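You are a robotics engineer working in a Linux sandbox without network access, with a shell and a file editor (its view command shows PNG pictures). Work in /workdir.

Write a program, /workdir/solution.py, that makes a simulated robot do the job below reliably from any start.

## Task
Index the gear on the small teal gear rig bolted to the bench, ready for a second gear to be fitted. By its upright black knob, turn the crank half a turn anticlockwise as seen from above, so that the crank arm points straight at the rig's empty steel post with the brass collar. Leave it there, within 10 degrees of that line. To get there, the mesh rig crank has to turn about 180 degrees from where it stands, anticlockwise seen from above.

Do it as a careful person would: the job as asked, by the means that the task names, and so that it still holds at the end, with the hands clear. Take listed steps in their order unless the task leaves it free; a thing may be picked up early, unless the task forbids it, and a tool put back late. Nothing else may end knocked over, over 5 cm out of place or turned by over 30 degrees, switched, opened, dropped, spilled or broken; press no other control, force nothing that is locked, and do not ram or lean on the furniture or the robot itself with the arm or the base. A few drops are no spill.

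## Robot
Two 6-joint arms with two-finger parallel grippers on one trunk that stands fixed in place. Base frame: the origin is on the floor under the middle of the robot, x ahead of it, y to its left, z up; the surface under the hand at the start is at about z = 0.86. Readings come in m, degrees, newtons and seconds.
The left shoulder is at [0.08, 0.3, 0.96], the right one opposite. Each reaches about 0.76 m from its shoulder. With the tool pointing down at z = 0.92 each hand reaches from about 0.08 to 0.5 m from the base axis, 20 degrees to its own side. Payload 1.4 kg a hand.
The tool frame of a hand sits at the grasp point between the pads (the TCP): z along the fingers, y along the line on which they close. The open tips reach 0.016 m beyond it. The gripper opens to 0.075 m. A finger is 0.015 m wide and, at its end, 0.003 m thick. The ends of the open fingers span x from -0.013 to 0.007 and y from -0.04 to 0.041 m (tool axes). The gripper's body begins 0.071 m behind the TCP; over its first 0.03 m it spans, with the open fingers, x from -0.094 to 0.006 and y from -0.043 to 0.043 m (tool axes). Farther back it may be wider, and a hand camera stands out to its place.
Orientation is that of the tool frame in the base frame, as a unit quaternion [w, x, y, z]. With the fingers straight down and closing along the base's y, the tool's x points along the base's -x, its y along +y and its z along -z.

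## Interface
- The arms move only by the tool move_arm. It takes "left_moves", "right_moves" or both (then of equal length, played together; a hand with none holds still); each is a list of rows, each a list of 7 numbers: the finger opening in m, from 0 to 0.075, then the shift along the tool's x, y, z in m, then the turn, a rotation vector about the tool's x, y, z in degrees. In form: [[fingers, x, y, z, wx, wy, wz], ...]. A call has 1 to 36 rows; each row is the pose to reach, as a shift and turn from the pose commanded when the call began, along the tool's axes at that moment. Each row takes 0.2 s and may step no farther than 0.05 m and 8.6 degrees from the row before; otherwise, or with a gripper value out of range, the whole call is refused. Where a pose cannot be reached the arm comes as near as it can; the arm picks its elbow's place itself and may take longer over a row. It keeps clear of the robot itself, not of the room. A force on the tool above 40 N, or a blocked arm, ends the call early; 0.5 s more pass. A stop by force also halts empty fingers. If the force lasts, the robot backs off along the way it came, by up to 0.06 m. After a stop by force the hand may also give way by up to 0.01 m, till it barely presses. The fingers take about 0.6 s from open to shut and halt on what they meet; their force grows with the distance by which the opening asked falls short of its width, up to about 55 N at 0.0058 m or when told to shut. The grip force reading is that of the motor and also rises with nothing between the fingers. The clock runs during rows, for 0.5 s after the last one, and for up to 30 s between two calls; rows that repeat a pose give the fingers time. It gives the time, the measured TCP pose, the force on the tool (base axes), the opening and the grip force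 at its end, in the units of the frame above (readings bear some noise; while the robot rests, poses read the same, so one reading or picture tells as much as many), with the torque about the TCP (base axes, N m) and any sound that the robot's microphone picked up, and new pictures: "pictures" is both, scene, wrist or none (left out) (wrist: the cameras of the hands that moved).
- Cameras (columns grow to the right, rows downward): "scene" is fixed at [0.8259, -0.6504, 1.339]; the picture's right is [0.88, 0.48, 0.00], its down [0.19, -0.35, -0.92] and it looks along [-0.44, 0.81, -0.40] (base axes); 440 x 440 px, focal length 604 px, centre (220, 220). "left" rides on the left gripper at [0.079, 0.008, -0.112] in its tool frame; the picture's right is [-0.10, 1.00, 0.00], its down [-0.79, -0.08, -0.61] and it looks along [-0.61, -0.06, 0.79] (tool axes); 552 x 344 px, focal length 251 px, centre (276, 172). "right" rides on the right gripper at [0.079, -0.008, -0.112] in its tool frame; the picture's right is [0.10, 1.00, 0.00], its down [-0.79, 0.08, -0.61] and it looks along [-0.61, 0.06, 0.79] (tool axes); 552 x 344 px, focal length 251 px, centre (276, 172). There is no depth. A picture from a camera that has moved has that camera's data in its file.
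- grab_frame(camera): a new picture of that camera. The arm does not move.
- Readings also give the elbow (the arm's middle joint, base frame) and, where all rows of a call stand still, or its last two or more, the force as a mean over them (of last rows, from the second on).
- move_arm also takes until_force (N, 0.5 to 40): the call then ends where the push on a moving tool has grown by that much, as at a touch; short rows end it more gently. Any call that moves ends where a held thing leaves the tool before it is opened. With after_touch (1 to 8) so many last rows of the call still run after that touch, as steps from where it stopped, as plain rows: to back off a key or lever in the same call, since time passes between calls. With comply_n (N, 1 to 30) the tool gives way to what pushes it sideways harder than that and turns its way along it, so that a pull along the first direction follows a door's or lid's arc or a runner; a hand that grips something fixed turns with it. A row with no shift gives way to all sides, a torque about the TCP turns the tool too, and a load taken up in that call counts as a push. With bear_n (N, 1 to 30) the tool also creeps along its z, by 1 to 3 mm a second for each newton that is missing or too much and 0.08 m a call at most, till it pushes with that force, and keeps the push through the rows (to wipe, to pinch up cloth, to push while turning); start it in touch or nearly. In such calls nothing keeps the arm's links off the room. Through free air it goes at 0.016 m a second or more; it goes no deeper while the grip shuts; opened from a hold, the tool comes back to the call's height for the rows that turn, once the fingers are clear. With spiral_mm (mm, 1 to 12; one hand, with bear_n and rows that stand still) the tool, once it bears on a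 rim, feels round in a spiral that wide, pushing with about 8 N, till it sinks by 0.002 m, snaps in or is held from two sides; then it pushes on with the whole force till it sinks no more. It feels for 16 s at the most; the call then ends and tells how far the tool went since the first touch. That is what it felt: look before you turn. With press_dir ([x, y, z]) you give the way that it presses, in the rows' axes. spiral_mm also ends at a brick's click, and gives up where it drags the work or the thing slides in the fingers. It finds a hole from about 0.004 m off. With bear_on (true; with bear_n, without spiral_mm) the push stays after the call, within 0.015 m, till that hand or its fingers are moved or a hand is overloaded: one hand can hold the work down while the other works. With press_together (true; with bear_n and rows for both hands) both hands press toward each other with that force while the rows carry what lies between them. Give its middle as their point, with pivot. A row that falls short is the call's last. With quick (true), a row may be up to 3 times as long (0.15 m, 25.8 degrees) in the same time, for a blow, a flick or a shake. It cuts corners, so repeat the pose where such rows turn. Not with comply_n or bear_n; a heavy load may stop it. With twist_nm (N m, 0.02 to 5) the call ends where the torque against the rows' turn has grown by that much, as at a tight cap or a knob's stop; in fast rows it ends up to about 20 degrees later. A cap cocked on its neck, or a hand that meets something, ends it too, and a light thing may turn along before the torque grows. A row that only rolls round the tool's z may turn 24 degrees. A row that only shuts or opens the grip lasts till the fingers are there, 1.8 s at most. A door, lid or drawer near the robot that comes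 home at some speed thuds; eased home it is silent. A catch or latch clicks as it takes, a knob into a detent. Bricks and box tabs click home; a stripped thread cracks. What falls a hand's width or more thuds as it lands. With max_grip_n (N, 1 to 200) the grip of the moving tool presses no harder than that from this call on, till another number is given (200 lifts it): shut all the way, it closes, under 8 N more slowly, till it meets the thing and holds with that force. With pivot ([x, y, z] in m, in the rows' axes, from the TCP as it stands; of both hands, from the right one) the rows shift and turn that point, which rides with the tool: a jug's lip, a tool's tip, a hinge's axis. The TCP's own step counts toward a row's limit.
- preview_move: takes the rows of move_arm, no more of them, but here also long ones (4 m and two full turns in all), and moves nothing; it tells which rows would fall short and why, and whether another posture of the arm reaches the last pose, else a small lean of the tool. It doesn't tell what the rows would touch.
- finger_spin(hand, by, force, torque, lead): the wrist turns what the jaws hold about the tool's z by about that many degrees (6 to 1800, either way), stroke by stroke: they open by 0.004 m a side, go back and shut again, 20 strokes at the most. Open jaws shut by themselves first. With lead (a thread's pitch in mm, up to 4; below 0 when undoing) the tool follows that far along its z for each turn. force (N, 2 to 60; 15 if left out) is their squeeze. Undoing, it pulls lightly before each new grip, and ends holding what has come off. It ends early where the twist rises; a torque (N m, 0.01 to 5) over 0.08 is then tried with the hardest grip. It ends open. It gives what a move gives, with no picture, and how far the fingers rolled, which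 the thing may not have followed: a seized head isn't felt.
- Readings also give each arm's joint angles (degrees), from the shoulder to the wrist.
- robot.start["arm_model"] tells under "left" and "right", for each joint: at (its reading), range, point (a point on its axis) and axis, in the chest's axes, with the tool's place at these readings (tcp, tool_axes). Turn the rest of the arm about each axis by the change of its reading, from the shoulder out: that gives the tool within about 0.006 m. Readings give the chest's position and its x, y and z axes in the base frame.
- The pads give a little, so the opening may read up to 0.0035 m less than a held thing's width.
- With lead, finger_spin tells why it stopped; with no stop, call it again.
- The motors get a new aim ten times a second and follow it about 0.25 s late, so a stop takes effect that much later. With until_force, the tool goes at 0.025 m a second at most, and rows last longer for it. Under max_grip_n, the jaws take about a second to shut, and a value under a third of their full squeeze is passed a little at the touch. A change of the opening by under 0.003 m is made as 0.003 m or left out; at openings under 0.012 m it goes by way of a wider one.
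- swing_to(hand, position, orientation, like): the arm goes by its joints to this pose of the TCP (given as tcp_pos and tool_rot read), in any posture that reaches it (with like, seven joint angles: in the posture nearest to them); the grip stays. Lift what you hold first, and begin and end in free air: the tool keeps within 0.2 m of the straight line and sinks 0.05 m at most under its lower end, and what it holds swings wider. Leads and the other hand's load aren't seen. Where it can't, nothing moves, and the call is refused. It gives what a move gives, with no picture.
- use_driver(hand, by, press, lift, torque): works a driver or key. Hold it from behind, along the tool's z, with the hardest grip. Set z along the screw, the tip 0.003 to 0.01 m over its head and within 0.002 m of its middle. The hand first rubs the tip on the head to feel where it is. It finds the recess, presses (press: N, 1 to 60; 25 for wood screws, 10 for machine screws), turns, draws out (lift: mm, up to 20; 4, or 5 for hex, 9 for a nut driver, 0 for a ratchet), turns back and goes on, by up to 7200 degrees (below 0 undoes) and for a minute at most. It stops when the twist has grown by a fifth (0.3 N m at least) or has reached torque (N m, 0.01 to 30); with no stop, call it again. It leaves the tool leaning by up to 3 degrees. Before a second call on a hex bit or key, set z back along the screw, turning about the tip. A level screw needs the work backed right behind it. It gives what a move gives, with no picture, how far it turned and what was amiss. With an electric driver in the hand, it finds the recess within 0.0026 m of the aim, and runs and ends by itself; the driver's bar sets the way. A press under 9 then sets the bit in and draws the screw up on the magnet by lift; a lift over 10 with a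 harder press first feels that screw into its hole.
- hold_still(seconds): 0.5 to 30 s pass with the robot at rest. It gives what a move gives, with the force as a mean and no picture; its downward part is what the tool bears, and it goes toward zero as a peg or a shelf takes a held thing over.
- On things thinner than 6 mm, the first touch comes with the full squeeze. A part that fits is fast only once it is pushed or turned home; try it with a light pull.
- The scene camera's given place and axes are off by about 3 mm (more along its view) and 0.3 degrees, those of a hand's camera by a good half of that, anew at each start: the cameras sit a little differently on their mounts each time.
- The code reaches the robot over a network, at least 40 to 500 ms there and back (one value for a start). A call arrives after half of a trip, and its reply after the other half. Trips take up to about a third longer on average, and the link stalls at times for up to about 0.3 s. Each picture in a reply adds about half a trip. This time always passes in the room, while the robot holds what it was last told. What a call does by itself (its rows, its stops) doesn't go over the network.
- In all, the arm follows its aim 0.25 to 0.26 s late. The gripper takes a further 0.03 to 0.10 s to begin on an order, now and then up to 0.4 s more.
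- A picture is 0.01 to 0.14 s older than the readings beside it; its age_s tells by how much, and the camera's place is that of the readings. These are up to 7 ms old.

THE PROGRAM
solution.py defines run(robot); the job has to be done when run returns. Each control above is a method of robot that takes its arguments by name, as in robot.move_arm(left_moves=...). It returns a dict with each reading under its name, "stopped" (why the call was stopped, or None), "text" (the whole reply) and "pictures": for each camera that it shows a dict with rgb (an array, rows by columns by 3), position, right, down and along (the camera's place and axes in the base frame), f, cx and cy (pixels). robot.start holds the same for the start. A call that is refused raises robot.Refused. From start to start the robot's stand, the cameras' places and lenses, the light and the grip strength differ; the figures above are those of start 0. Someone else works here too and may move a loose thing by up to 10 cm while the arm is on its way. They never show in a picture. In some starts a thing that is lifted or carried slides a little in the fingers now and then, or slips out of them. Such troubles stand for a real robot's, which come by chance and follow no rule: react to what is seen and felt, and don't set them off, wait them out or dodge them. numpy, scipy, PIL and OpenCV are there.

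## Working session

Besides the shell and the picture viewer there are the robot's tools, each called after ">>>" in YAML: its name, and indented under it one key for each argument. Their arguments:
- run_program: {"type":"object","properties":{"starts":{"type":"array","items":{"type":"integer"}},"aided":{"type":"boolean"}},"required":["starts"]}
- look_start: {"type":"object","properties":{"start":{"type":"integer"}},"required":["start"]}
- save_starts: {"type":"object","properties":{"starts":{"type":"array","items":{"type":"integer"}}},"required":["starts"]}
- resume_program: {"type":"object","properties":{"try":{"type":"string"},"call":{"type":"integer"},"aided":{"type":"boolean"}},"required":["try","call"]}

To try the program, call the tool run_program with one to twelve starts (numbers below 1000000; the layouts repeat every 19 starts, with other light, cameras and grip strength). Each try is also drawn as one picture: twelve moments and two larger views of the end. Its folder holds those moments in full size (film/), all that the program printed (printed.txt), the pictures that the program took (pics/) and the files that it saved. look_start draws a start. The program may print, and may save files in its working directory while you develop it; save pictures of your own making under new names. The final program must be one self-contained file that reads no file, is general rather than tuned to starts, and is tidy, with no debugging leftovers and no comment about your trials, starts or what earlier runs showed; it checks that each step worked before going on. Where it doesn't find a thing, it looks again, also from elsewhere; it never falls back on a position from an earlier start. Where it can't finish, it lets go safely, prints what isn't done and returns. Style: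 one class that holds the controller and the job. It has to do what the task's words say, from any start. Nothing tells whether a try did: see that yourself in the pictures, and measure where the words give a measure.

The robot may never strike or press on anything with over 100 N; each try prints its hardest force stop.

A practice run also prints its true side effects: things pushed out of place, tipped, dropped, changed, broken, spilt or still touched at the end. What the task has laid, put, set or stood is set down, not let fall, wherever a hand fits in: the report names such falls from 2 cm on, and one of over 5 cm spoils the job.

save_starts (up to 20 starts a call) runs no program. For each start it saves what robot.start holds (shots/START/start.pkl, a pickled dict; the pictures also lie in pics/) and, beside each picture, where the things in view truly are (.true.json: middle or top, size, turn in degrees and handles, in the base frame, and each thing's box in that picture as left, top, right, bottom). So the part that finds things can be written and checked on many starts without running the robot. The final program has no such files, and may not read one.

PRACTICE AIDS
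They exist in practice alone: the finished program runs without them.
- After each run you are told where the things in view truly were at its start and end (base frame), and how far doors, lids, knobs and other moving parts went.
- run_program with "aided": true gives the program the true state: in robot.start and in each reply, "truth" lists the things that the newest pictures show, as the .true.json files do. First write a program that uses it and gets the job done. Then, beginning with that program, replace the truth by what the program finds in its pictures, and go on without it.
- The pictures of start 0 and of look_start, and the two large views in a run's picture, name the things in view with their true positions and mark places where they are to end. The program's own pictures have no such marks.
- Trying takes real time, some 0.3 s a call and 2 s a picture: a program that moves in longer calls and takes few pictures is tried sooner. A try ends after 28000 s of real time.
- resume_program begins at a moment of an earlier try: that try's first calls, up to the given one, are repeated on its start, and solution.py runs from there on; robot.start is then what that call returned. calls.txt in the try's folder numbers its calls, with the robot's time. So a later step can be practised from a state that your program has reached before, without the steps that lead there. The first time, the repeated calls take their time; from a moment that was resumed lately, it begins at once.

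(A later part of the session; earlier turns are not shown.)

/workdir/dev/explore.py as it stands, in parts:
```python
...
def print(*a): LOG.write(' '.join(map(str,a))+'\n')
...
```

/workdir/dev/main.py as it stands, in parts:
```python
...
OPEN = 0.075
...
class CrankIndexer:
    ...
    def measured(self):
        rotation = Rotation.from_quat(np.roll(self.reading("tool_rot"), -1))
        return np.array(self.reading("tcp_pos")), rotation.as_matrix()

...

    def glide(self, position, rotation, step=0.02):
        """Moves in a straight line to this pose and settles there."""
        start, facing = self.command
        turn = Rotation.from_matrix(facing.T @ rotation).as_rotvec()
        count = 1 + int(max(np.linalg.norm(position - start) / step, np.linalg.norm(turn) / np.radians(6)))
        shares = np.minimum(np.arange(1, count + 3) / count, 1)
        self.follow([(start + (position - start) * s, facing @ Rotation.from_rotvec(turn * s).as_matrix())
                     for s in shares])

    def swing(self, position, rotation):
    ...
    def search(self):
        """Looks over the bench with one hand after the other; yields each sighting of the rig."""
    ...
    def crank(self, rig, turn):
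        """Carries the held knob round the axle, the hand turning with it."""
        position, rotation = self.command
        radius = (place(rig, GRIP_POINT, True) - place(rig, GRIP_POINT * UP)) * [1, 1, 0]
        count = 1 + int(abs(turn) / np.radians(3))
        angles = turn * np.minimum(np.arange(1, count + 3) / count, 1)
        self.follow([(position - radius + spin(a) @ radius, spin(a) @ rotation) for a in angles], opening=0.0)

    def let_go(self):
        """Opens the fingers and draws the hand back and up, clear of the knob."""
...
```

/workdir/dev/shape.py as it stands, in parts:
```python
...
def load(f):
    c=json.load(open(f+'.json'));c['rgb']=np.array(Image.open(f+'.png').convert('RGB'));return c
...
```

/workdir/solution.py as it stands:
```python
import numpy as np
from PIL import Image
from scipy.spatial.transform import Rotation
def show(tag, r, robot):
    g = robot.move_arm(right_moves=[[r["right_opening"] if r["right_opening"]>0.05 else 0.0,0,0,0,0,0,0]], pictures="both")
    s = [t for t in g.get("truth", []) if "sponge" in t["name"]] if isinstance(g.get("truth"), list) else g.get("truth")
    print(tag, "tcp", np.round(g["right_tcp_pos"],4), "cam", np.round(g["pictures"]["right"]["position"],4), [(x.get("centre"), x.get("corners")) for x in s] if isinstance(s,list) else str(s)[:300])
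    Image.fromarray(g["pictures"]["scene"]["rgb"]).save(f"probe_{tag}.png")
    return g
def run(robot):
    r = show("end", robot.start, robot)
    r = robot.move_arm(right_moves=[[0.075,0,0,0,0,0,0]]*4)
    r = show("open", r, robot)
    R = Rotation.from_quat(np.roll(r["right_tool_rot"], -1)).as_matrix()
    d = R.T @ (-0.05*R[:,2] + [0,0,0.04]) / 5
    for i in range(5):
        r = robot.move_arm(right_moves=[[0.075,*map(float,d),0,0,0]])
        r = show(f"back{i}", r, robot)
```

>>> resume_program:
  try: "runs/015_start19007"
  call: 68
  aided: true

```text
start 19007: the program ran to its end; ended at 148 s after 13 calls; force stops 0; side effects: none; picture: runs/016_start19007/film.png
truly, at the start (base frame, m): mesh rig crank middle [0.71, 0.009, 0.9], turned to 0.0 degrees (shut 0.0, open 360.0); ink pad middle [0.51, -0.4, 0.868], turned -90.0 degrees; 15 mm spanner middle [0.62, 0.405, 0.864], turned -88.0 degrees; steel parts tray middle [0.65, 0.22, 0.871], turned -90.0 degrees; sponge middle [0.655, -0.2, 0.876]; bench scale middle [0.73, -0.41, 0.869], turned -90.0 degrees; new change gear middle [0.75, 0.35, 0.866], turned -90.0 degrees; second tool chest drawer middle [0.516, 0.16, 0.549], slid to 0.0 (shut 0.0, open 0.375); steel tender panel middle [0.65, 0.59, 0.861], turned -90.0 degrees; pot of small nuts middle [0.79, -0.27, 0.898], turned -90.0 degrees; job card middle [0.68, -0.58, 0.861], turned -87.0 degrees
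truly, at the end (base frame, m): mesh rig crank middle [0.711, -0.005, 0.9], turned to 184.9 degrees (shut 0.0, open 360.0); sponge middle [0.655, -0.201, 0.876]; thick slide block middle [0.81, 0.038, 0.867], turned -95.0 degrees; gauge needle middle [0.905, -0.115, 1.01], turned to -0.0 degrees (shut 0.0, open 350.0); gauge lifting knob middle [0.916, -0.115, 1.041], slid to -0.0 (shut 0.0, open 0.024); pot of small nuts middle [0.79, -0.27, 0.898], turned -90.0 degrees; thin slide block middle [0.81, 0.1, 0.865], turned -86.0 degrees; 15 mm spanner middle [0.62, 0.405, 0.864], turned -88.0 degrees; steel parts tray middle [0.65, 0.22, 0.871], turned -90.0 degrees; test pump lever middle [0.915, 0.097, 1.052], turned to -0.0 degrees (shut 0.0, open 40.0); let-off valve middle [0.962, 0.005, 0.93], turned to 0.0 degrees (shut 0.0, open 90.0); pump ram middle [0.915, 0.18, 0.973], slid to 0.0 (shut 0.0, open 0.032); new change gear middle [0.75, 0.35, 0.866], turned -90.0 degrees; steel tender panel middle [0.65, 0.59, 0.861], turned -90.0 degrees; boiler filler plug middle [1.05, 0.12, 1.014], turned -90.0 degrees
truly, parts that move: mesh rig crank turns from 0 (shut) to 360 (open) degrees: 0 at the start, -2 to 184.9 on the way, 184.9 at the end; second tool chest drawer slides from 0 (shut) to 375 (open) mm: 0 at the start, 0 to 0 on the way, 0 at the end; gauge needle turns from 0 (shut) to 350 (open) degrees: -0 at the start, -0 to -0 on the way, -0 at the end; gauge lifting knob slides from 0 (shut) to 24 (open) mm: -0 at the start, -0 to -0 on the way, -0 at the end; let-off valve turns from 0 (shut) to 90 (open) degrees: 0 at the start, 0 to 0 on the way, 0 at the end; test pump lever turns from 0 (shut) to 40 (open) degrees: -0 at the start, -0 to -0 on the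 way, -0 at the end; pump ram slides from 0 (shut) to 32 (open) mm: 0 at the start, 0 to 0 on the way, 0 at the end
end tcp [ 0.706  -0.0264  0.9438] cam [ 0.6294 -0.1356  0.9118] [([0.655, -0.2, 0.876], [[0.702, -0.174, 0.863], [0.613, -0.166, 0.863], [0.608, -0.226, 0.863], [0.697, -0.234, 0.877]])]
open tcp [ 0.7198 -0.0376  0.9329] cam [ 0.6379 -0.1425  0.9002] [([0.656, -0.201, 0.876], [[0.704, -0.175, 0.889], [0.614, -0.168, 0.863], [0.609, -0.228, 0.865], [0.698, -0.235, 0.864]])]
back0 tcp [ 0.713  -0.0459  0.9353] cam [ 0.6301 -0.1505  0.9046] [([0.655, -0.201, 0.876], [[0.701, -0.229, 0.864], [0.698, -0.169, 0.864], [0.608, -0.174, 0.888], [0.611, -0.233, 0.889]])]
back1 tcp [ 0.7077 -0.0535  0.9454] cam [ 0.624  -0.158   0.9154] [([0.655, -0.201, 0.876], [[0.701, -0.228, 0.877], [0.698, -0.168, 0.889], [0.608, -0.174, 0.889], [0.612, -0.234, 0.863]])]
back2 tcp [ 0.7025 -0.061   0.9583] cam [ 0.6183 -0.1649  0.9284] [([0.655, -0.201, 0.876], [[0.701, -0.228, 0.877], [0.698, -0.168, 0.889], [0.608, -0.174, 0.889], [0.612, -0.234, 0.863]])]
back3 tcp [ 0.6964 -0.0674  0.9678] cam [ 0.6119 -0.1714  0.938 ] [([0.655, -0.201, 0.876], [[0.701, -0.228, 0.877], [0.698, -0.168, 0.889], [0.608, -0.174, 0.889], [0.612, -0.234, 0.863]])]
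back4 tcp [ 0.6921 -0.0742  0.9832] cam [ 0.608  -0.1781  0.9521] [([0.655, -0.201, 0.876], [[0.701, -0.228, 0.877], [0.698, -0.168, 0.889], [0.608, -0.174, 0.889], [0.612, -0.234, 0.863]])]
```

```bash
cd /workdir && cp dev/main.py solution.py && cat dev/hooks.py && cat dev/sum.py && ls -d runs/*/log.pkl | tail -20
```

```text
import pickle, inspect as _i
_LOG=open('dbg.txt','w',buffering=1);_ALL=[]
np.set_printoptions(suppress=True,precision=1,linewidth=200)
def _p(*a): _LOG.write(' '.join(map(str,a))+'\n')
def _truth(s):
    T=[x for x in (s.state.get('truth') or []) if 'rig' in x['name']];return T[0] if T else None
def _wrap(name,after):
    f=getattr(CrankIndexer,name)
    def g(s,*a,**k):
        r=f(s,*a,**k);after(s,r,a);return r
    setattr(CrankIndexer,name,g)
def _note(s,r,a):
    tag=[x.function for x in _i.stack() if x.function in('take_knob','crank','let_go','inspect','use','search','index_crank','run','withdraw')][0]
    p,R=s.measured();L=s.state;t=_truth(s);_ALL.append((tag,s.hand,dict(L)))
    _p(' ',tag,r,'t',L['time_s'],'p',(p*1000).round(),'err',(p-s.command[0])*1000,Rotation.from_matrix(R@s.command[1].T).as_rotvec(degrees=True),'F',s.reading('contact_force'),s.reading('torque')[2],'op',s.reading('opening'),s.reading('gripper_force'),L['stopped'],t and t['now'])
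_wrap('follow',_note);_wrap('swing',_note)
_wrap('detect',lambda s,r,a:_p('DETECT',r[1] and ('angle %.1f'%(180-s.degrees_left(r[1])),np.array(s.support(a[0],r[1]))*100,s.levelled(r[1])[1]*1000),_truth(s) and _truth(s)['now']))
_wrap('track',lambda s,r,a:_p('TRACK',r and (s.measured()[1].T@(place(r,GRIP_POINT,True)-s.measured()[0])*1000,np.array(s.support(a[0],r,slack=1.5))*100,'angle %.1f'%(180-s.degrees_left(r)))))
_wrap('plan',lambda s,r,a:_p('PLAN',np.degrees(r)))
_run=run
def run(robot):
    try: _run(robot)
    finally: pickle.dump(_ALL,open('log.pkl','wb'))
import sys,glob,re
for d in sorted(sum((glob.glob(f'/workdir/runs/{r}_start*') for r in sys.argv[1:]),[])):
    L=open(d+'/dbg.txt').read().splitlines();print('==',d.split('/')[-1])
    det=[l for l in L if l.startswith('DETECT')];tr=[l for l in L if l.startswith('TRACK')]
    f=lambda l:[float(x) for x in re.findall(r'-?\d+\.?\d*',l)]
    print(' det',' '.join('None' if 'DETECT None' in l else '%.0f%s(%d,%d)'%(f(l)[0],'/%.0f'%f(l)[-1] if len(f(l))>6 else '',f(l)[1],f(l)[2]) for l in det))
    print(' plan',' '.join(l[5:] for l in L if l.startswith('PLAN')))
    print(' track n',len(tr),'none',sum('None' in l for l in tr),'min black',min([f(l)[4] for l in tr if 'None' not in l] or [0]),'hindered',[l.split()[0] for l in L if ' False t' in l])
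    F=[(max(abs(x) for x in f(re.search(r'F \[.*?\]',l).group())),l.split()[0]) for l in L if ' F [' in l];print(' maxF',max(F),'ops',[re.search(r'op (\S+)',l).group(1) for l in L if l.startswith('  crank')])
    print(' finals',' '.join('(%.0f %.0f %.0f)'%tuple(f(l)[:3]) for l in tr if 'None' not in l and abs(f(l)[2])<16))
    print(' mids',' '.join('(%.0f %.0f %.0f)'%tuple(f(l)[:3]) for l in tr if 'None' not in l and 16<=abs(f(l)[2])<55))
runs/010_start1/log.pkl
runs/010_start2/log.pkl
runs/010_start4/log.pkl
runs/011_start101/log.pkl
runs/011_start102/log.pkl
runs/011_start103/log.pkl
runs/011_start104/log.pkl
runs/011_start105/log.pkl
runs/011_start106/log.pkl
runs/011_start107/log.pkl
runs/011_start108/log.pkl
runs/012_start102/log.pkl
runs/012_start104/log.pkl
runs/012_start108/log.pkl
runs/012_start109/log.pkl
runs/012_start110/log.pkl
runs/012_start111/log.pkl
runs/013_start104/log.pkl
runs/013_start110/log.pkl
runs/013_start111/log.pkl
```

```bash
cd /workdir && grep -h -B2 -A3 '^  crank' runs/012_start110/dbg.txt | cut -c1-170 | head -32; python3 - <<'E'
import pickle,glob,numpy as np,re
from scipy.spatial.transform import Rotation
np.set_printoptions(suppress=True,precision=0,linewidth=200)
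rows=[]
for d in sorted(glob.glob('/workdir/runs/012_start*')):
    L=[l for l in open(d+'/dbg.txt').read().splitlines() if ' err ' in l]
    A=pickle.load(open(d+'/log.pkl','rb'))
    assert len(L)==len(A)
    err=[np.array([float(x) for x in re.search(r'err \[(.*?)\]',l).group(1).split()]) for l in L]
    for i,(tag,h,s) in enumerate(A):
        if tag=='crank':
            def loc(j,v):
                R=Rotation.from_quat(np.roll(A[j][2][h+'_tool_rot'],-1)).as_matrix();y=np.arctan2(R[1,2],R[0,2])
                return Rotation.from_rotvec([0,0,-y]).as_matrix()@v
            print(d[-3:],h[0],'pre',loc(i-2,err[i-2]),'grip',loc(i-1,err[i-1]),'end',loc(i,err[i]),'open',loc(i+1,err[i+1]),'jump',loc(i,err[i+1]-err[i]))
E
```

```text
TRACK (array([2.3, 2.8, 4.3]), array([64.7, 98.8]), 'angle 0.1')
  take_knob True t 37.7 p [709.  43. 945.] err [2.5 4.3 2.3] [ 0.1 -0.4  0.8] F [-0.7, 0.9, -0.3] -0.01 op 0.0207 45.6 None None
  crank True t 41.9 p [683.  30. 943.] err [4.4 2.3 0. ] [ 1.2 -0.9 -1.5] F [-2.5, 3.8, -0.6] -0.02 op 0.0203 43.8 None None
  let_go True t 43.7 p [679.  29. 943.] err [0.6 1.5 0.1] [ 0.4  0.  -0.5] F [3.2, -0.1, 0.6] -0.08 op 0.075 0.1 None None
  let_go True t 46.1 p [ 636.   22. 1000.] err [ 3.  -0.6 -5.5] [ 0.1  0.  -0.5] F [6.3, -3.6, 1.6] -0.04 op 0.075 0.1 None None
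  inspect True t 47.1 p [ 550.   81. 1013.] err [ 2.1  0.  -6.9] [0.3 0.4 0.5] F [-3.2, 1.9, -3.9] 0.09 op 0.075 0.1 None None
--
TRACK (array([-0.4,  2.4,  2.7]), array([67.6, 97.4]), 'angle 49.4')
  take_knob True t 72.1 p [679.  29. 948.] err [1.5 3.2 4.9] [-0.  -0.4  0.3] F [-7.8, 2.6, 1.3] 0.02 op 0.0205 45.8 None None
  crank True t 76.1 p [671.   1. 947.] err [3.8 3.6 4.5] [ 0.9 -1.1 -1. ] F [1.5, 0.5, -0.8] -0.16 op 0.0203 44.3 None None
  let_go True t 77.9 p [669.  -1. 948.] err [1.5 1.4 5.1] [ 0.2 -0.6 -0.3] F [0.1, 0.4, 0.6] -0.04 op 0.075 0.0 None None
  let_go True t 80.3 p [ 626.   -1. 1000.] err [ 2.2 -0.6 -7.9] [ 0.4  0.2 -0.2] F [7.2, -4.9, 1.5] -0.06 op 0.075 0.0 None None
  inspect True t 81.2 p [ 549.   78. 1014.] err [ 2.1  0.2 -5.7] [-0.   0.2  0.3] F [0.7, 0.8, -2.9] 0.13 op 0.075 0.2 None None
--
TRACK (array([-1.7, -0.1, -1.4]), array([58.9, 96.1]), 'angle 94.9')
  take_knob True t 97.9 p [680.  -3. 938.] err [1.1 1.3 6.5] [-0.1 -0.5  0.1] F [-0.2, -0.8, 0.9] -0.03 op 0.0205 45.9 None None
  crank True t 101.9 p [688. -23. 946.] err [-2.8  6.4 14.1] [ 2.  -0.6  0.9] F [-7.5, 3.5, 2.1] 0.11 op 0.0205 44.9 None None
  let_go True t 103.7 p [689. -29. 933.] err [-1.4  0.7  0.9] [0.5 0.1 0.3] F [-1.7, 0.6, -0.7] 0.07 op 0.075 0.0 None None
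  let_go True t 106.1 p [648. -28. 984.] err [ 3.  -1.  -6.8] [ 0.2  0.1 -0.3] F [5.8, -4.2, 0.1] -0.07 op 0.075 0.1 None None
  inspect True t 107.2 p [ 549.   78. 1016.] err [ 2.3  0.4 -4.2] [ 0.1 -0.   0.3] F [-7.8, 2.7, -4.5] 0.03 op 0.075 0.0 None None
--
TRACK (array([ 1. , -0.1, -0.7]), array([72.2, 91.4]), 'angle 137.7')
  take_knob True t 127.6 p [684. -29. 951.] err [-1.2  0.2  5.9] [ 0.1 -0.2 -0.1] F [-6.3, -3.1, 0.0] 0.04 op 0.0205 46.7 None None
  crank True t 131.6 p [710. -39. 951.] err [-2.   0.1  6. ] [ 0.1 -0.3 -0.3] F [-9.1, -2.8, -0.3] -0.04 op 0.0205 46.4 None None
  let_go True t 133.8 p [710. -38. 952.] err [-2.6  0.7  6.6] [-0.  -0.4 -0.2] F [3.0, 1.0, 0.1] -0.02 op 0.075 0.1 None None
  let_go True t 136.2 p [ 680.  -64. 1000.] err [ 2.7  2.5 -6.8] [ 0.1  0.2 -0.4] F [7.5, 2.4, 1.9] -0.04 op 0.075 0.1 None None
  inspect True t 137.2 p [ 544.  -78. 1012.] err [ 1.3  0.1 -7.8] [-0.2  0.7  0.4] F [-7.6, -3.6, -4.7] 0.11 op 0.075 0.0 None None
102 l pre [-2.  2.  7.] grip [-1.  0. -0.] end [-6.  4.  2.] open [-1.  1.  6.] jump [ 4. -3.  3.]
102 l pre [-0.  1.  7.] grip [-0.  1.  7.] end [-5.  5. 10.] open [-5.  5. 11.] jump [-0.  1.  1.]
102 l pre [-1.  1.  6.] grip [-0. -1.  5.] end [-5.  4.  8.] open [-5.  4.  6.] jump [-1.  0. -2.]
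102 r pre [-1.  1.  5.] grip [-1. -0.  4.] end [-3.  5.  5.] open [-3.  6.  5.] jump [0. 1. 0.]
104 r pre [-1.  1.  7.] grip [-0.  3.  7.] end [3. 1. 6.] open [4. 2. 7.] jump [0. 1. 0.]
104 r pre [-1.  1.  6.] grip [-1.  2.  4.] end [2. 1. 3.] open [1. 2. 3.] jump [-1.  1. -0.]
104 r pre [-0.  1.  6.] grip [-1.  2.  4.] end [2. 1. 3.] open [2. 1. 3.] jump [0. 1. 0.]
104 r pre [-1.  1.  5.] grip [-1.  2.  4.] end [1. 2. 3.] open [2. 2. 4.] jump [1. 1. 0.]
108 l pre [ 2.  2. 17.] grip [-1.  1. -1.] end [ 1.  3. -3.] open [ 2.  2. -2.] jump [ 1. -2.  1.]
108 l pre [-0.  1. 12.] grip [-1.  1. -1.] end [ 0.  4. -1.] open [ 1.  5. -2.] jump [ 0.  1. -1.]
108 l pre [-1.  2.  7.] grip [0. 1. 7.] end [-2.  2. 10.] open [-1.  3. 10.] jump [0. 1. 0.]
108 r pre [-1.  2.  8.] grip [-1.  1.  6.] end [2. 2. 6.] open [2. 3. 7.] jump [0. 1. 1.]
109 r pre [0. 1. 8.] grip [1. 2. 7.] end [ 3. -1.  6.] open [2. 0. 5.] jump [-1.  1. -1.]
109 r pre [1. 2. 8.] grip [0. 2. 7.] end [ 2. -0.  5.] open [2. 1. 5.] jump [-0.  1.  0.]
109 r pre [1. 3. 7.] grip [1. 2. 4.] end [3. 1. 2.] open [4. 2. 3.] jump [1. 1. 0.]
109 r pre [-2.  3.  7.] grip [-1.  3.  7.] end [0. 3. 7.] open [0. 4. 7.] jump [0. 1. 1.]
109 r pre [0. 2. 7.] grip [0. 2. 5.] end [1. 1. 5.] open [1. 2. 5.] jump [0. 1. 0.]
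110 l pre [-1.  2.  7.] grip [-1.  5.  2.] end [5. 2. 0.] open [1. 1. 0.] jump [-4. -0.  0.]
110 l pre [-2.  2.  5.] grip [-1.  3.  5.] end [4. 4. 4.] open [1. 1. 5.] jump [-2. -2.  1.]
110 l pre [-0.  1.  6.] grip [-0.  2.  6.] end [-3.  6. 14.] open [-1.  1.  1.] jump [  2.  -6. -13.]
110 r pre [-1.  1.  7.] grip [-1.  0.  6.] end [-2.  1.  6.] open [-2.  2.  7.] jump [-0.  1.  1.]
111 r pre [-2.  2.  6.] grip [-1.  5.  7.] end [9. 5. 5.] open [ 1. -0.  2.] jump [-8. -5. -3.]
111 r pre [-1.  2.  6.] grip [-1.  2.  6.] end [3. 4. 7.] open [1. 2. 3.] jump [-2. -2. -5.]
111 r pre [-1.  2.  6.] grip [-1. -0.  5.] end [-2.  6.  7.] open [-1.  5.  5.] jump [ 1. -0. -1.]
111 r pre [-1.  2.  6.] grip [-1. -1.  6.] end [-3.  1.  8.] open [-0.  0.  6.] jump [ 3. -0. -3.]
111 r pre [-0.  2.  5.] grip [ 1. -4.  6.] end [-7. -2. 12.] open [-2. -2.  1.] jump [  5.   0. -11.]
```

```bash
cd /workdir && python3 - <<'E'
p='dev/main.py';s=open(p).read()
s=s.replace('''    def glide(self, position, rotation, step=0.02):''','''    def glide(self, position, rotation, step=0.02, opening=OPEN):''')
s=s.replace('''                     for s in shares])
''','''                     for s in shares], opening)
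''')
s=s.replace('''        """Carries the held knob round the axle, the hand turning with it."""
''','''        """Carries the held knob round the axle, the hand turning with it.

        The soft arm is then unloaded, so that it does not spring when the fingers open.
        """
''')
s=s.replace('''for a in angles], opening=0.0)
''','''for a in angles], opening=0.0)
        self.glide(*self.measured(), opening=0.0)
''')
open(p,'w').write(s)
E
diff dev/main_v24.py dev/main.py; cat dev/main.py dev/hooks.py > solution.py; python3 -c "import ast;ast.parse(open('solution.py').read())"
```

```text
170c170
<     def glide(self, position, rotation, step=0.02):
---
>     def glide(self, position, rotation, step=0.02, opening=OPEN):
177c177
<                      for s in shares])
---
>                      for s in shares], opening)
473c473,476
<         """Carries the held knob round the axle, the hand turning with it."""
---
>         """Carries the held knob round the axle, the hand turning with it.
> 
>         The soft arm is then unloaded, so that it does not spring when the fingers open.
>         """
478a482
>         self.glide(*self.measured(), opening=0.0)
```

>>> run_program:
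  starts: [19007,110,111,23111]

```text
start 19007: the program ran to its end; ended at 174 s after 92 calls; force stops 0; side effects: none; picture: runs/017_start19007/film.png
truly, at the start (base frame, m): mesh rig crank middle [0.71, 0.009, 0.9], turned to 0.0 degrees (shut 0.0, open 360.0); ink pad middle [0.51, -0.4, 0.868], turned -90.0 degrees; 15 mm spanner middle [0.62, 0.405, 0.864], turned -88.0 degrees; steel parts tray middle [0.65, 0.22, 0.871], turned -90.0 degrees; sponge middle [0.655, -0.2, 0.876]; bench scale middle [0.73, -0.41, 0.869], turned -90.0 degrees; new change gear middle [0.75, 0.35, 0.866], turned -90.0 degrees; second tool chest drawer middle [0.516, 0.16, 0.549], slid to 0.0 (shut 0.0, open 0.375); steel tender panel middle [0.65, 0.59, 0.861], turned -90.0 degrees; pot of small nuts middle [0.79, -0.27, 0.898], turned -90.0 degrees; job card middle [0.68, -0.58, 0.861], turned -87.0 degrees
truly, at the end (base frame, m): mesh rig crank middle [0.71, -0.005, 0.9], turned to 181.6 degrees (shut 0.0, open 360.0); sponge middle [0.655, -0.2, 0.876]; 15 mm spanner middle [0.62, 0.405, 0.864], turned -88.0 degrees; steel parts tray middle [0.65, 0.22, 0.871], turned -90.0 degrees; thick slide block middle [0.81, 0.038, 0.867], turned -95.0 degrees; pot of small nuts middle [0.79, -0.27, 0.898], turned -90.0 degrees; thin slide block middle [0.81, 0.1, 0.865], turned -86.0 degrees; ink pad middle [0.51, -0.4, 0.868], turned -90.0 degrees; new change gear middle [0.75, 0.35, 0.866], turned -90.0 degrees; gauge lifting knob middle [0.916, -0.115, 1.041], slid to -0.0 (shut 0.0, open 0.024); steel tender panel middle [0.65, 0.59, 0.861], turned -90.0 degrees; test pump lever middle [0.915, 0.097, 1.052], turned to -0.0 degrees (shut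 0.0, open 40.0); weighing dish middle [0.88, -0.26, 0.878], turned -90.0 degrees; bench scale middle [0.73, -0.41, 0.869], turned -90.0 degrees; bench scale tare button middle [0.644, -0.465, 0.879], slid to -0.0 (shut 0.0, open 0.002); let-off valve middle [0.962, 0.005, 0.93], turned to 0.0 degrees (shut 0.0, open 90.0)
truly, parts that move: mesh rig crank turns from 0 (shut) to 360 (open) degrees: 0 at the start, -2.3 to 181.6 on the way, 181.6 at the end; second tool chest drawer slides from 0 (shut) to 375 (open) mm: 0 at the start, 0 to 0 on the way, 0 at the end; gauge lifting knob slides from 0 (shut) to 24 (open) mm: -0 at the start, -0 to -0 on the way, -0 at the end; test pump lever turns from 0 (shut) to 40 (open) degrees: -0 at the start, -0 to -0 on the way, -0 at the end; let-off valve turns from 0 (shut) to 90 (open) degrees: 0 at the start, 0 to 0 on the way, 0 at the end; pump ram slides from 0 (shut) to 32 (open) mm: 0 at the start, 0 to 0 on the way, 0 at the end; bench scale tare button slides from 0 (shut) to 2 (open) mm: -0 at the start, -0 to -0 on the way, -0 at the end; pressure needle turns from 0 (shut) to 270 (open) degrees: 0 at the start, 0 to 0 on the way, 0 at the end
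Done: the crank points at the post, 1.6 degrees off the line.

start 110: the program ran to its end; ended at 136 s after 76 calls; force stops 0; side effects: none; picture: runs/017_start110/film.png
truly, at the start (base frame, m): mesh rig crank middle [0.71, 0.009, 0.9], turned to 0.0 degrees (shut 0.0, open 360.0); ink pad middle [0.51, -0.4, 0.868], turned -90.0 degrees; 15 mm spanner middle [0.62, 0.405, 0.864], turned -88.0 degrees; steel parts tray middle [0.65, 0.22, 0.871], turned -90.0 degrees; sponge middle [0.655, -0.2, 0.876]; bench scale tare button middle [0.644, -0.465, 0.879], slid to -0.0 (shut 0.0, open 0.002); bench scale middle [0.73, -0.41, 0.869], turned -90.0 degrees; new change gear middle [0.75, 0.35, 0.866], turned -90.0 degrees; steel tender panel middle [0.65, 0.59, 0.861], turned -90.0 degrees; second tool chest drawer middle [0.516, 0.16, 0.549], slid to 0.0 (shut 0.0, open 0.375); job card middle [0.68, -0.58, 0.861], turned -87.0 degrees
truly, at the end (base frame, m): mesh rig crank middle [0.71, -0.005, 0.9], turned to 178.8 degrees (shut 0.0, open 360.0); sponge middle [0.655, -0.2, 0.876]; 15 mm spanner middle [0.62, 0.405, 0.864], turned -88.0 degrees; steel parts tray middle [0.65, 0.22, 0.871], turned -90.0 degrees; thick slide block middle [0.81, 0.038, 0.867], turned -95.0 degrees; pot of small nuts middle [0.79, -0.27, 0.898], turned -90.0 degrees; thin slide block middle [0.81, 0.1, 0.865], turned -86.0 degrees; ink pad middle [0.51, -0.4, 0.868], turned -90.0 degrees; gauge lifting knob middle [0.916, -0.115, 1.041], slid to -0.0 (shut 0.0, open 0.024); new change gear middle [0.75, 0.35, 0.866], turned -90.0 degrees; steel tender panel middle [0.65, 0.59, 0.861], turned -90.0 degrees; bench scale middle [0.73, -0.41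, 0.869], turned -90.0 degrees; weighing dish middle [0.88, -0.26, 0.878], turned -90.0 degrees; test pump lever middle [0.915, 0.097, 1.052], turned to -0.0 degrees (shut 0.0, open 40.0); bench scale tare button middle [0.644, -0.465, 0.879], slid to -0.0 (shut 0.0, open 0.002); let-off valve middle [0.962, 0.005, 0.93], turned to 0.0 degrees (shut 0.0, open 90.0)
truly, parts that move: mesh rig crank turns from 0 (shut) to 360 (open) degrees: 0 at the start, -3 to 178.8 on the way, 178.8 at the end; bench scale tare button slides from 0 (shut) to 2 (open) mm: -0 at the start, -0 to -0 on the way, -0 at the end; second tool chest drawer slides from 0 (shut) to 375 (open) mm: 0 at the start, 0 to 0 on the way, 0 at the end; gauge lifting knob slides from 0 (shut) to 24 (open) mm: -0 at the start, -0 to -0 on the way, -0 at the end; test pump lever turns from 0 (shut) to 40 (open) degrees: -0 at the start, -0 to -0 on the way, -0 at the end; let-off valve turns from 0 (shut) to 90 (open) degrees: 0 at the start, 0 to 0 on the way, 0 at the end; pump ram slides from 0 (shut) to 32 (open) mm: 0 at the start, 0 to 0 on the way, 0 at the end; pressure needle turns from 0 (shut) to 270 (open) degrees: 0 at the start, 0 to 0 on the way, 0 at the end
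Done: the crank points at the post, 1.4 degrees off the line.

start 111: the program ran to its end; ended at 179 s after 85 calls; force stops 0; side effects: none; picture: runs/017_start111/film.png
truly, at the start (base frame, m): mesh rig crank middle [0.71, -0.041, 0.9], turned to 0.0 degrees (shut 0.0, open 360.0); ink pad middle [0.51, -0.45, 0.868], turned -90.0 degrees; 15 mm spanner middle [0.62, 0.355, 0.864], turned -88.0 degrees; sponge middle [0.655, -0.25, 0.876]; steel parts tray middle [0.65, 0.17, 0.871], turned -90.0 degrees; bench scale tare button middle [0.644, -0.515, 0.879], slid to -0.0 (shut 0.0, open 0.002); steel tender panel middle [0.65, 0.54, 0.861], turned -90.0 degrees; new change gear middle [0.75, 0.3, 0.866], turned -90.0 degrees; bench scale middle [0.73, -0.46, 0.869], turned -90.0 degrees; second tool chest drawer middle [0.516, 0.11, 0.549], slid to 0.0 (shut 0.0, open 0.375); job card middle [0.68, -0.63, 0.861], turned -87.0 degrees; oily eccentric middle [0.78, 0.52, 0.868], turned -40.0 degrees
truly, at the end (base frame, m): mesh rig crank middle [0.71, -0.055, 0.9], turned to 181.1 degrees (shut 0.0, open 360.0); 15 mm spanner middle [0.62, 0.355, 0.864], turned -88.0 degrees; sponge middle [0.655, -0.25, 0.876]; steel parts tray middle [0.65, 0.17, 0.871], turned -90.0 degrees; thick slide block middle [0.81, -0.012, 0.867], turned -95.0 degrees; thin slide block middle [0.81, 0.05, 0.865], turned -86.0 degrees; steel tender panel middle [0.65, 0.54, 0.861], turned -90.0 degrees; new change gear middle [0.75, 0.3, 0.866], turned -90.0 degrees; pot of small nuts middle [0.79, -0.32, 0.898], turned -90.0 degrees; gauge lifting knob middle [0.916, -0.165, 1.041], slid to -0.0 (shut 0.0, open 0.024); test pump lever middle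 [0.915, 0.047, 1.052], turned to -0.0 degrees (shut 0.0, open 40.0); weighing dish middle [0.88, -0.31, 0.878], turned -90.0 degrees; let-off valve middle [0.962, -0.045, 0.93], turned to 0.0 degrees (shut 0.0, open 90.0); oily eccentric middle [0.78, 0.52, 0.868], turned -40.0 degrees; pump ram middle [0.915, 0.13, 0.973], slid to 0.0 (shut 0.0, open 0.032)
truly, parts that move: mesh rig crank turns from 0 (shut) to 360 (open) degrees: 0 at the start, 0 to 181.1 on the way, 181.1 at the end; bench scale tare button slides from 0 (shut) to 2 (open) mm: -0 at the start, -0 to -0 on the way, -0 at the end; second tool chest drawer slides from 0 (shut) to 375 (open) mm: 0 at the start, 0 to 0 on the way, 0 at the end; gauge lifting knob slides from 0 (shut) to 24 (open) mm: -0 at the start, -0 to -0 on the way, -0 at the end; test pump lever turns from 0 (shut) to 40 (open) degrees: -0 at the start, -0 to -0 on the way, -0 at the end; let-off valve turns from 0 (shut) to 90 (open) degrees: 0 at the start, 0 to 0 on the way, 0 at the end; pump ram slides from 0 (shut) to 32 (open) mm: 0 at the start, 0 to 0 on the way, 0 at the end; degreaser spray trigger turns from 0 (shut) to 20 (open) degrees: -0 at the start, -0 to -0 on the way, -0 at the end
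Done: the crank points at the post, 0.4 degrees off the line.

start 23111: the program ran to its end; ended at 173 s after 97 calls; force stops 0; side effects: none; picture: runs/017_start23111/film.png
truly, at the start (base frame, m): mesh rig crank middle [0.71, 0.009, 0.9], turned to 0.0 degrees (shut 0.0, open 360.0); ink pad middle [0.51, -0.4, 0.868], turned -90.0 degrees; 15 mm spanner middle [0.62, 0.405, 0.864], turned -88.0 degrees; steel parts tray middle [0.65, 0.22, 0.871], turned -90.0 degrees; sponge middle [0.655, -0.2, 0.876]; bench scale middle [0.73, -0.41, 0.869], turned -90.0 degrees; new change gear middle [0.75, 0.35, 0.866], turned -90.0 degrees; steel tender panel middle [0.65, 0.59, 0.861], turned -90.0 degrees; second tool chest drawer middle [0.516, 0.16, 0.549], slid to 0.0 (shut 0.0, open 0.375); job card middle [0.68, -0.58, 0.861], turned -87.0 degrees
truly, at the end (base frame, m): mesh rig crank middle [0.71, -0.005, 0.9], turned to 180.9 degrees (shut 0.0, open 360.0); sponge middle [0.655, -0.2, 0.876]; 15 mm spanner middle [0.62, 0.405, 0.864], turned -88.0 degrees; steel parts tray middle [0.65, 0.22, 0.871], turned -90.0 degrees; thick slide block middle [0.81, 0.038, 0.867], turned -95.0 degrees; pot of small nuts middle [0.79, -0.27, 0.898], turned -90.0 degrees; thin slide block middle [0.81, 0.1, 0.865], turned -86.0 degrees; ink pad middle [0.51, -0.4, 0.868], turned -90.0 degrees; new change gear middle [0.75, 0.35, 0.866], turned -90.0 degrees; gauge lifting knob middle [0.916, -0.115, 1.041], slid to -0.0 (shut 0.0, open 0.024); steel tender panel middle [0.65, 0.59, 0.861], turned -90.0 degrees; test pump lever middle [0.915, 0.097, 1.052], turned to -0.0 degrees (shut 0.0, open 40.0); bench scale middle [0.73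, -0.41, 0.869], turned -90.0 degrees; weighing dish middle [0.88, -0.26, 0.878], turned -90.0 degrees; bench scale tare button middle [0.644, -0.465, 0.879], slid to -0.0 (shut 0.0, open 0.002); let-off valve middle [0.962, 0.005, 0.93], turned to 0.0 degrees (shut 0.0, open 90.0)
truly, parts that move: mesh rig crank turns from 0 (shut) to 360 (open) degrees: 0 at the start, 0 to 180.9 on the way, 180.9 at the end; second tool chest drawer slides from 0 (shut) to 375 (open) mm: 0 at the start, 0 to 0 on the way, 0 at the end; gauge lifting knob slides from 0 (shut) to 24 (open) mm: -0 at the start, -0 to -0 on the way, -0 at the end; test pump lever turns from 0 (shut) to 40 (open) degrees: -0 at the start, -0 to -0 on the way, -0 at the end; let-off valve turns from 0 (shut) to 90 (open) degrees: 0 at the start, 0 to 0 on the way, 0 at the end; pump ram slides from 0 (shut) to 32 (open) mm: 0 at the start, 0 to 0 on the way, 0 at the end; bench scale tare button slides from 0 (shut) to 2 (open) mm: -0 at the start, -0 to -0 on the way, -0 at the end; pressure needle turns from 0 (shut) to 270 (open) degrees: 0 at the start, 0 to 0 on the way, 0 at the end
Done: the crank points at the post, 1.9 degrees off the line.
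```

```bash
cd /workdir && cp dev/main.py solution.py && python3 dev/sum.py 017 | cut -c1-260; python3 - <<'E'
import pickle,glob,numpy as np,re
np.set_printoptions(suppress=True,precision=0,linewidth=200)
for d in sorted(glob.glob('/workdir/runs/017_start*')):
    L=[l for l in open(d+'/dbg.txt').read().splitlines() if ' err ' in l]
    A=pickle.load(open(d+'/log.pkl','rb'))
    err=[np.array([float(x) for x in re.search(r'err \[(.*?)\]',l).group(1).split()]) for l in L]
    for i,(tag,h,s) in enumerate(A):
        if tag=='crank' and A[i+1][0]=='crank':
            P=lambda j:1000*np.array(A[j][2][h+'_tcp_pos'])
            print(d.split('start')[1],h[0],'pre',err[i-2],'grip',err[i-1],'end',err[i],'unload move',P(i+1)-P(i),'open jump',P(i+2)-P(i+1))
E
grep -n -A12 'PLAN' runs/017_start19007/dbg.txt | cut -c1-150 | sed -n 43,56p
```

```text
== 017_start110
 det -1(91,92) -0(90,86) -1(88,90) 44(85,75) 87(88,76) 135(89,89) 135(91,95) 179(90,87)
 plan [ 45.2 -46.8  22. ] [ 45.4 -47.   30. ] [ 46.5 -47.7  22. ] [44.8 -5.7 26. ]
 track n 16 none 0 min black 88.0 hindered []
 maxF (10.2, 'crank') ops ['0.0205', '0.0205', '0.0198', '0.0198', '0.0203', '0.0203', '0.0205', '0.0205']
 finals (-9 -1 13) (-4 -5 -5) (-10 -3 11) (-2 -2 -7) (0 -0 0) (-7 -1 16) (1 -1 1)
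 mids (-18 -2 40) (-26 -2 35) (-19 -2 38) (-8 1 18) (-17 -4 38)
== 017_start111
 det -0(92,96) -0(91,88) 47(90,82) 87(89,83) 130(90,86) 153(87,87) 180(89,83)
 plan [45.1  7.2 22. ] [44.3  7.7 30. ] [46.3 -1.3 30. ] [25.1  9.1 30. ] [26.7  0.4 30. ]
 track n 20 none 0 min black 83.6 hindered []
 maxF (15.2, 'take_knob') ops ['0.0197', '0.0197', '0.0202', '0.0202', '0.0203', '0.0203', '0.02', '0.02', '0.0197', '0.0197']
 finals (-12 -8 10) (-1 -4 -4) (-10 -3 10) (-2 -6 -4) (-9 -0 14) (-3 -4 -4) (-10 -1 14) (-0 -3 -2) (-9 -2 15) (-3 -5 -6)
 mids (-19 -3 39) (-27 -3 37) (-24 -4 38) (-29 -2 37) (-26 -3 36)
== 017_start19007
 det -1(89,92) -1(87,85) -0(84,83) 42(83,72) 86(84,78) 132(82,91) 132(88,92) 159(87,83) 182(88,84)
 plan [ 45.1 -46.9  22. ] [ 46.  -47.4  26. ] [ 46.8 -56.1  22. ] [24.1 12.4 30. ] [21.  14.2 26. ]
 track n 20 none 0 min black 88.5 hindered []
 maxF (11.4, 'crank') ops ['0.0204', '0.0204', '0.0204', '0.0204', '0.0207', '0.0207', '0.0199', '0.0199', '0.0204', '0.0204']
 finals (1 -2 0) (-7 -1 15) (1 -1 -0) (0 -2 -0) (-10 -0 14) (0 3 -5) (-8 -0 15) (-1 1 -1)
 mids (-15 -7 40) (-7 -2 17) (-22 -9 40) (-20 -8 40) (-7 -1 16) (-30 -6 36) (-28 -5 37)
== 017_start23111
 det -1(86,92) -1(82,87) -1(90,89) 46(91,72) 91(89,88) 91(80,80) 128(82,88) 155(82,85) 182(80,83)
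 plan [ 45.2 -39.2  26. ] [ 44.8 -47.2  30. ] [44.7  2.3 30. ] [26.1 11.8 30. ] [25.2 12.1 26. ]
 track n 21 none 0 min black 78.0 hindered []
 maxF (11.5, 'crank') ops ['0.0205', '0.0205', '0.0205', '0.0205', '0.0204', '0.0204', '0.0204', '0.0204', '0.0205', '0.0205']
 finals (-7 -1 16) (2 -0 -0) (-7 0 14) (-0 -2 -0) (-8 -1 14) (1 11 -11) (0 -1 3) (-8 1 13) (-0 1 -2) (-8 -0 15) (-1 0 0)
 mids (-19 -8 39) (-25 -8 37) (-26 -2 36) (-31 -7 38) (-27 -4 37)
110 l pre [2. 2. 7.] grip [0. 0. 2.] end [ 8.  4. -6.] unload move [ 1.  1. -0.] open jump [-1.  0. -2.]
110 l pre [0. 1. 7.] grip [1. 0. 5.] end [5. 7. 3.] unload move [1. 1. 0.] open jump [-1.  0. -2.]
110 l pre [-1.  2.  7.] grip [-0.  1.  6.] end [-4.  6. 15.] unload move [0. 0. 0.] open jump [-1.  1. -6.]
110 r pre [-2.  1.  7.] grip [-1. -0.  5.] end [-2. -0.  5.] unload move [-0.  0.  0.] open jump [-0. -0. -6.]
111 r pre [-1.  1.  7.] grip [-0. -3.  7.] end [2. 7. 3.] unload move [0. 1. 0.] open jump [-0. -0. -1.]
111 r pre [-1.  2.  7.] grip [ 1. -2.  6.] end [-2.  4.  6.] unload move [-0.  1.  0.] open jump [ 0. -0.  0.]
111 r pre [-1.  1.  6.] grip [-2. -2.  5.] end [-4.  2.  6.] unload move [-0.  0. -0.] open jump [-1.  1. -2.]
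111 r pre [-1.  2.  6.] grip [-1. -0.  6.] end [-3. -1.  9.] unload move [-0.  0.  0.] open jump [-1.  0. -5.]
111 r pre [-0.  2.  6.] grip [ 0. -3.  6.] end [-0. -3.  7.] unload move [-0.  0.  0.] open jump [ 0.  0. -1.]
19007 l pre [0. 2. 8.] grip [-0.  0.  7.] end [-4.  5. 10.] unload move [0. 1. 0.] open jump [0. 0. 0.]
19007 l pre [0. 2. 7.] grip [0. 0. 7.] end [-4.  5. 10.] unload move [-0.  1.  1.] open jump [-0. -0.  0.]
19007 l pre [1. 2. 7.] grip [-1.  0.  4.] end [-5.  4.  8.] unload move [-0.  0.  1.] open jump [-0. -0.  0.]
19007 r pre [-1.  5.  6.] grip [0. 5. 5.] end [-8. 14.  9.] unload move [-1.  1.  0.] open jump [ 0. -0. -0.]
19007 r pre [-2.  3.  7.] grip [-2.  3.  7.] end [-10.  11.  10.] unload move [-1.  1.  1.] open jump [ 0. -0. -2.]
23111 l pre [1. 1. 8.] grip [0. 2. 6.] end [-4.  4.  9.] unload move [0. 1. 1.] open jump [0. 0. 2.]
23111 l pre [0. 2. 6.] grip [-0.  1.  7.] end [-5.  3. 10.] unload move [0. 1. 1.] open jump [-0. -0.  0.]
23111 r pre [-0.  0.  7.] grip [-0. -0.  7.] end [-2. -0.  6.] unload move [-0. -0.  0.] open jump [ 0. -0.  0.]
23111 r pre [-2.  3.  7.] grip [-0.  2.  6.] end [-7.  8.  9.] unload move [-0.  1.  1.] open jump [0. 0. 0.]
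23111 r pre [-2.  2.  6.] grip [-1.  1.  6.] end [-9.  8.  9.] unload move [-1.  1.  1.] open jump [1. 0. 4.]
83:PLAN [24.1 12.4 30. ]
84-  take_knob None t 116.9 p [600. -49. 966.] err [ 2.5 -1.1 10.2] [ 0.2 -0.6  0.2] F [0.2, -0.4, 2.2] 0.03 op 0.075 0.0 None None
85-  take_knob None t 118.0 p [600. -49. 966.] err [ 2.4 -1.1 10. ] [ 0.2 -0.6  0.2] F [0.8, -0.4, 2.3] 0.07 op 0.075 0.1 None None
86-TRACK (array([-15.5,   4.5,  92.8]), array([79.1, 89.9]), 'angle 132.1')
87-  take_knob None t 120.3 p [617. -40. 926.] err [-2.6 -1.8  2. ] [-0.3  0.5  0. ] F [-5.1, -3.2, -0.6] 0.02 op 0.075 0.1 None None
88-  take_knob None t 122.0 p [643. -31. 929.] err [-1.6  2.   5.2] [ 0.3 -0.5 -0. ] F [-4.7, -3.7, -1.1] -0.09 op 0.075 0.0 None None
89-  take_knob None t 123.0 p [643. -31. 929.] err [-1.5  2.   5.2] [ 0.3 -0.5 -0. ] F [-5.8, -3.1, -0.3] -0.05 op 0.075 0.1 None None
90-TRACK (array([-29.9,  -6.4,  36.4]), array([70.1, 96.5]), 'angle 131.9')
91-  take_knob None t 125.1 p [672. -30. 937.] err [-1.6  3.   5.1] [ 0.3 -0.5 -0.2] F [-7.2, -3.2, -0.2] -0.04 op 0.075 0.0 None None
92-  take_knob None t 126.2 p [672. -30. 937.] err [-1.6  3.   5.1] [ 0.3 -0.5 -0.2] F [-7.7, -3.5, -1.0] -0.06 op 0.075 0.1 None None
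93-TRACK (array([-10. ,  -0.5,  13.6]), array([69.4, 93.8]), 'angle 131.8')
94-  take_knob None t 128.0 p [689. -25. 939.] err [-0.8  5.3  5.7] [ 0.3 -0.5 -0. ] F [-8.2, -2.6, -0.5] -0.07 op 0.075 0.1 None None
95-  take_knob None t 129.1 p [689. -25. 940.] err [-0.7  5.2  5.8] [ 0.3 -0.5 -0. ] F [-9.0, -2.8, -0.9] -0.05 op 0.075 0.0 None None
--
```

```bash
cd /workdir && cmp solution.py dev/main.py && echo clean && grep -n -E "open\(|pickle|truth|debug|TODO" solution.py; python3 -m pyflakes solution.py 2>/dev/null; awk 'length>120' solution.py | wc -l
```

```text
clean
0
```

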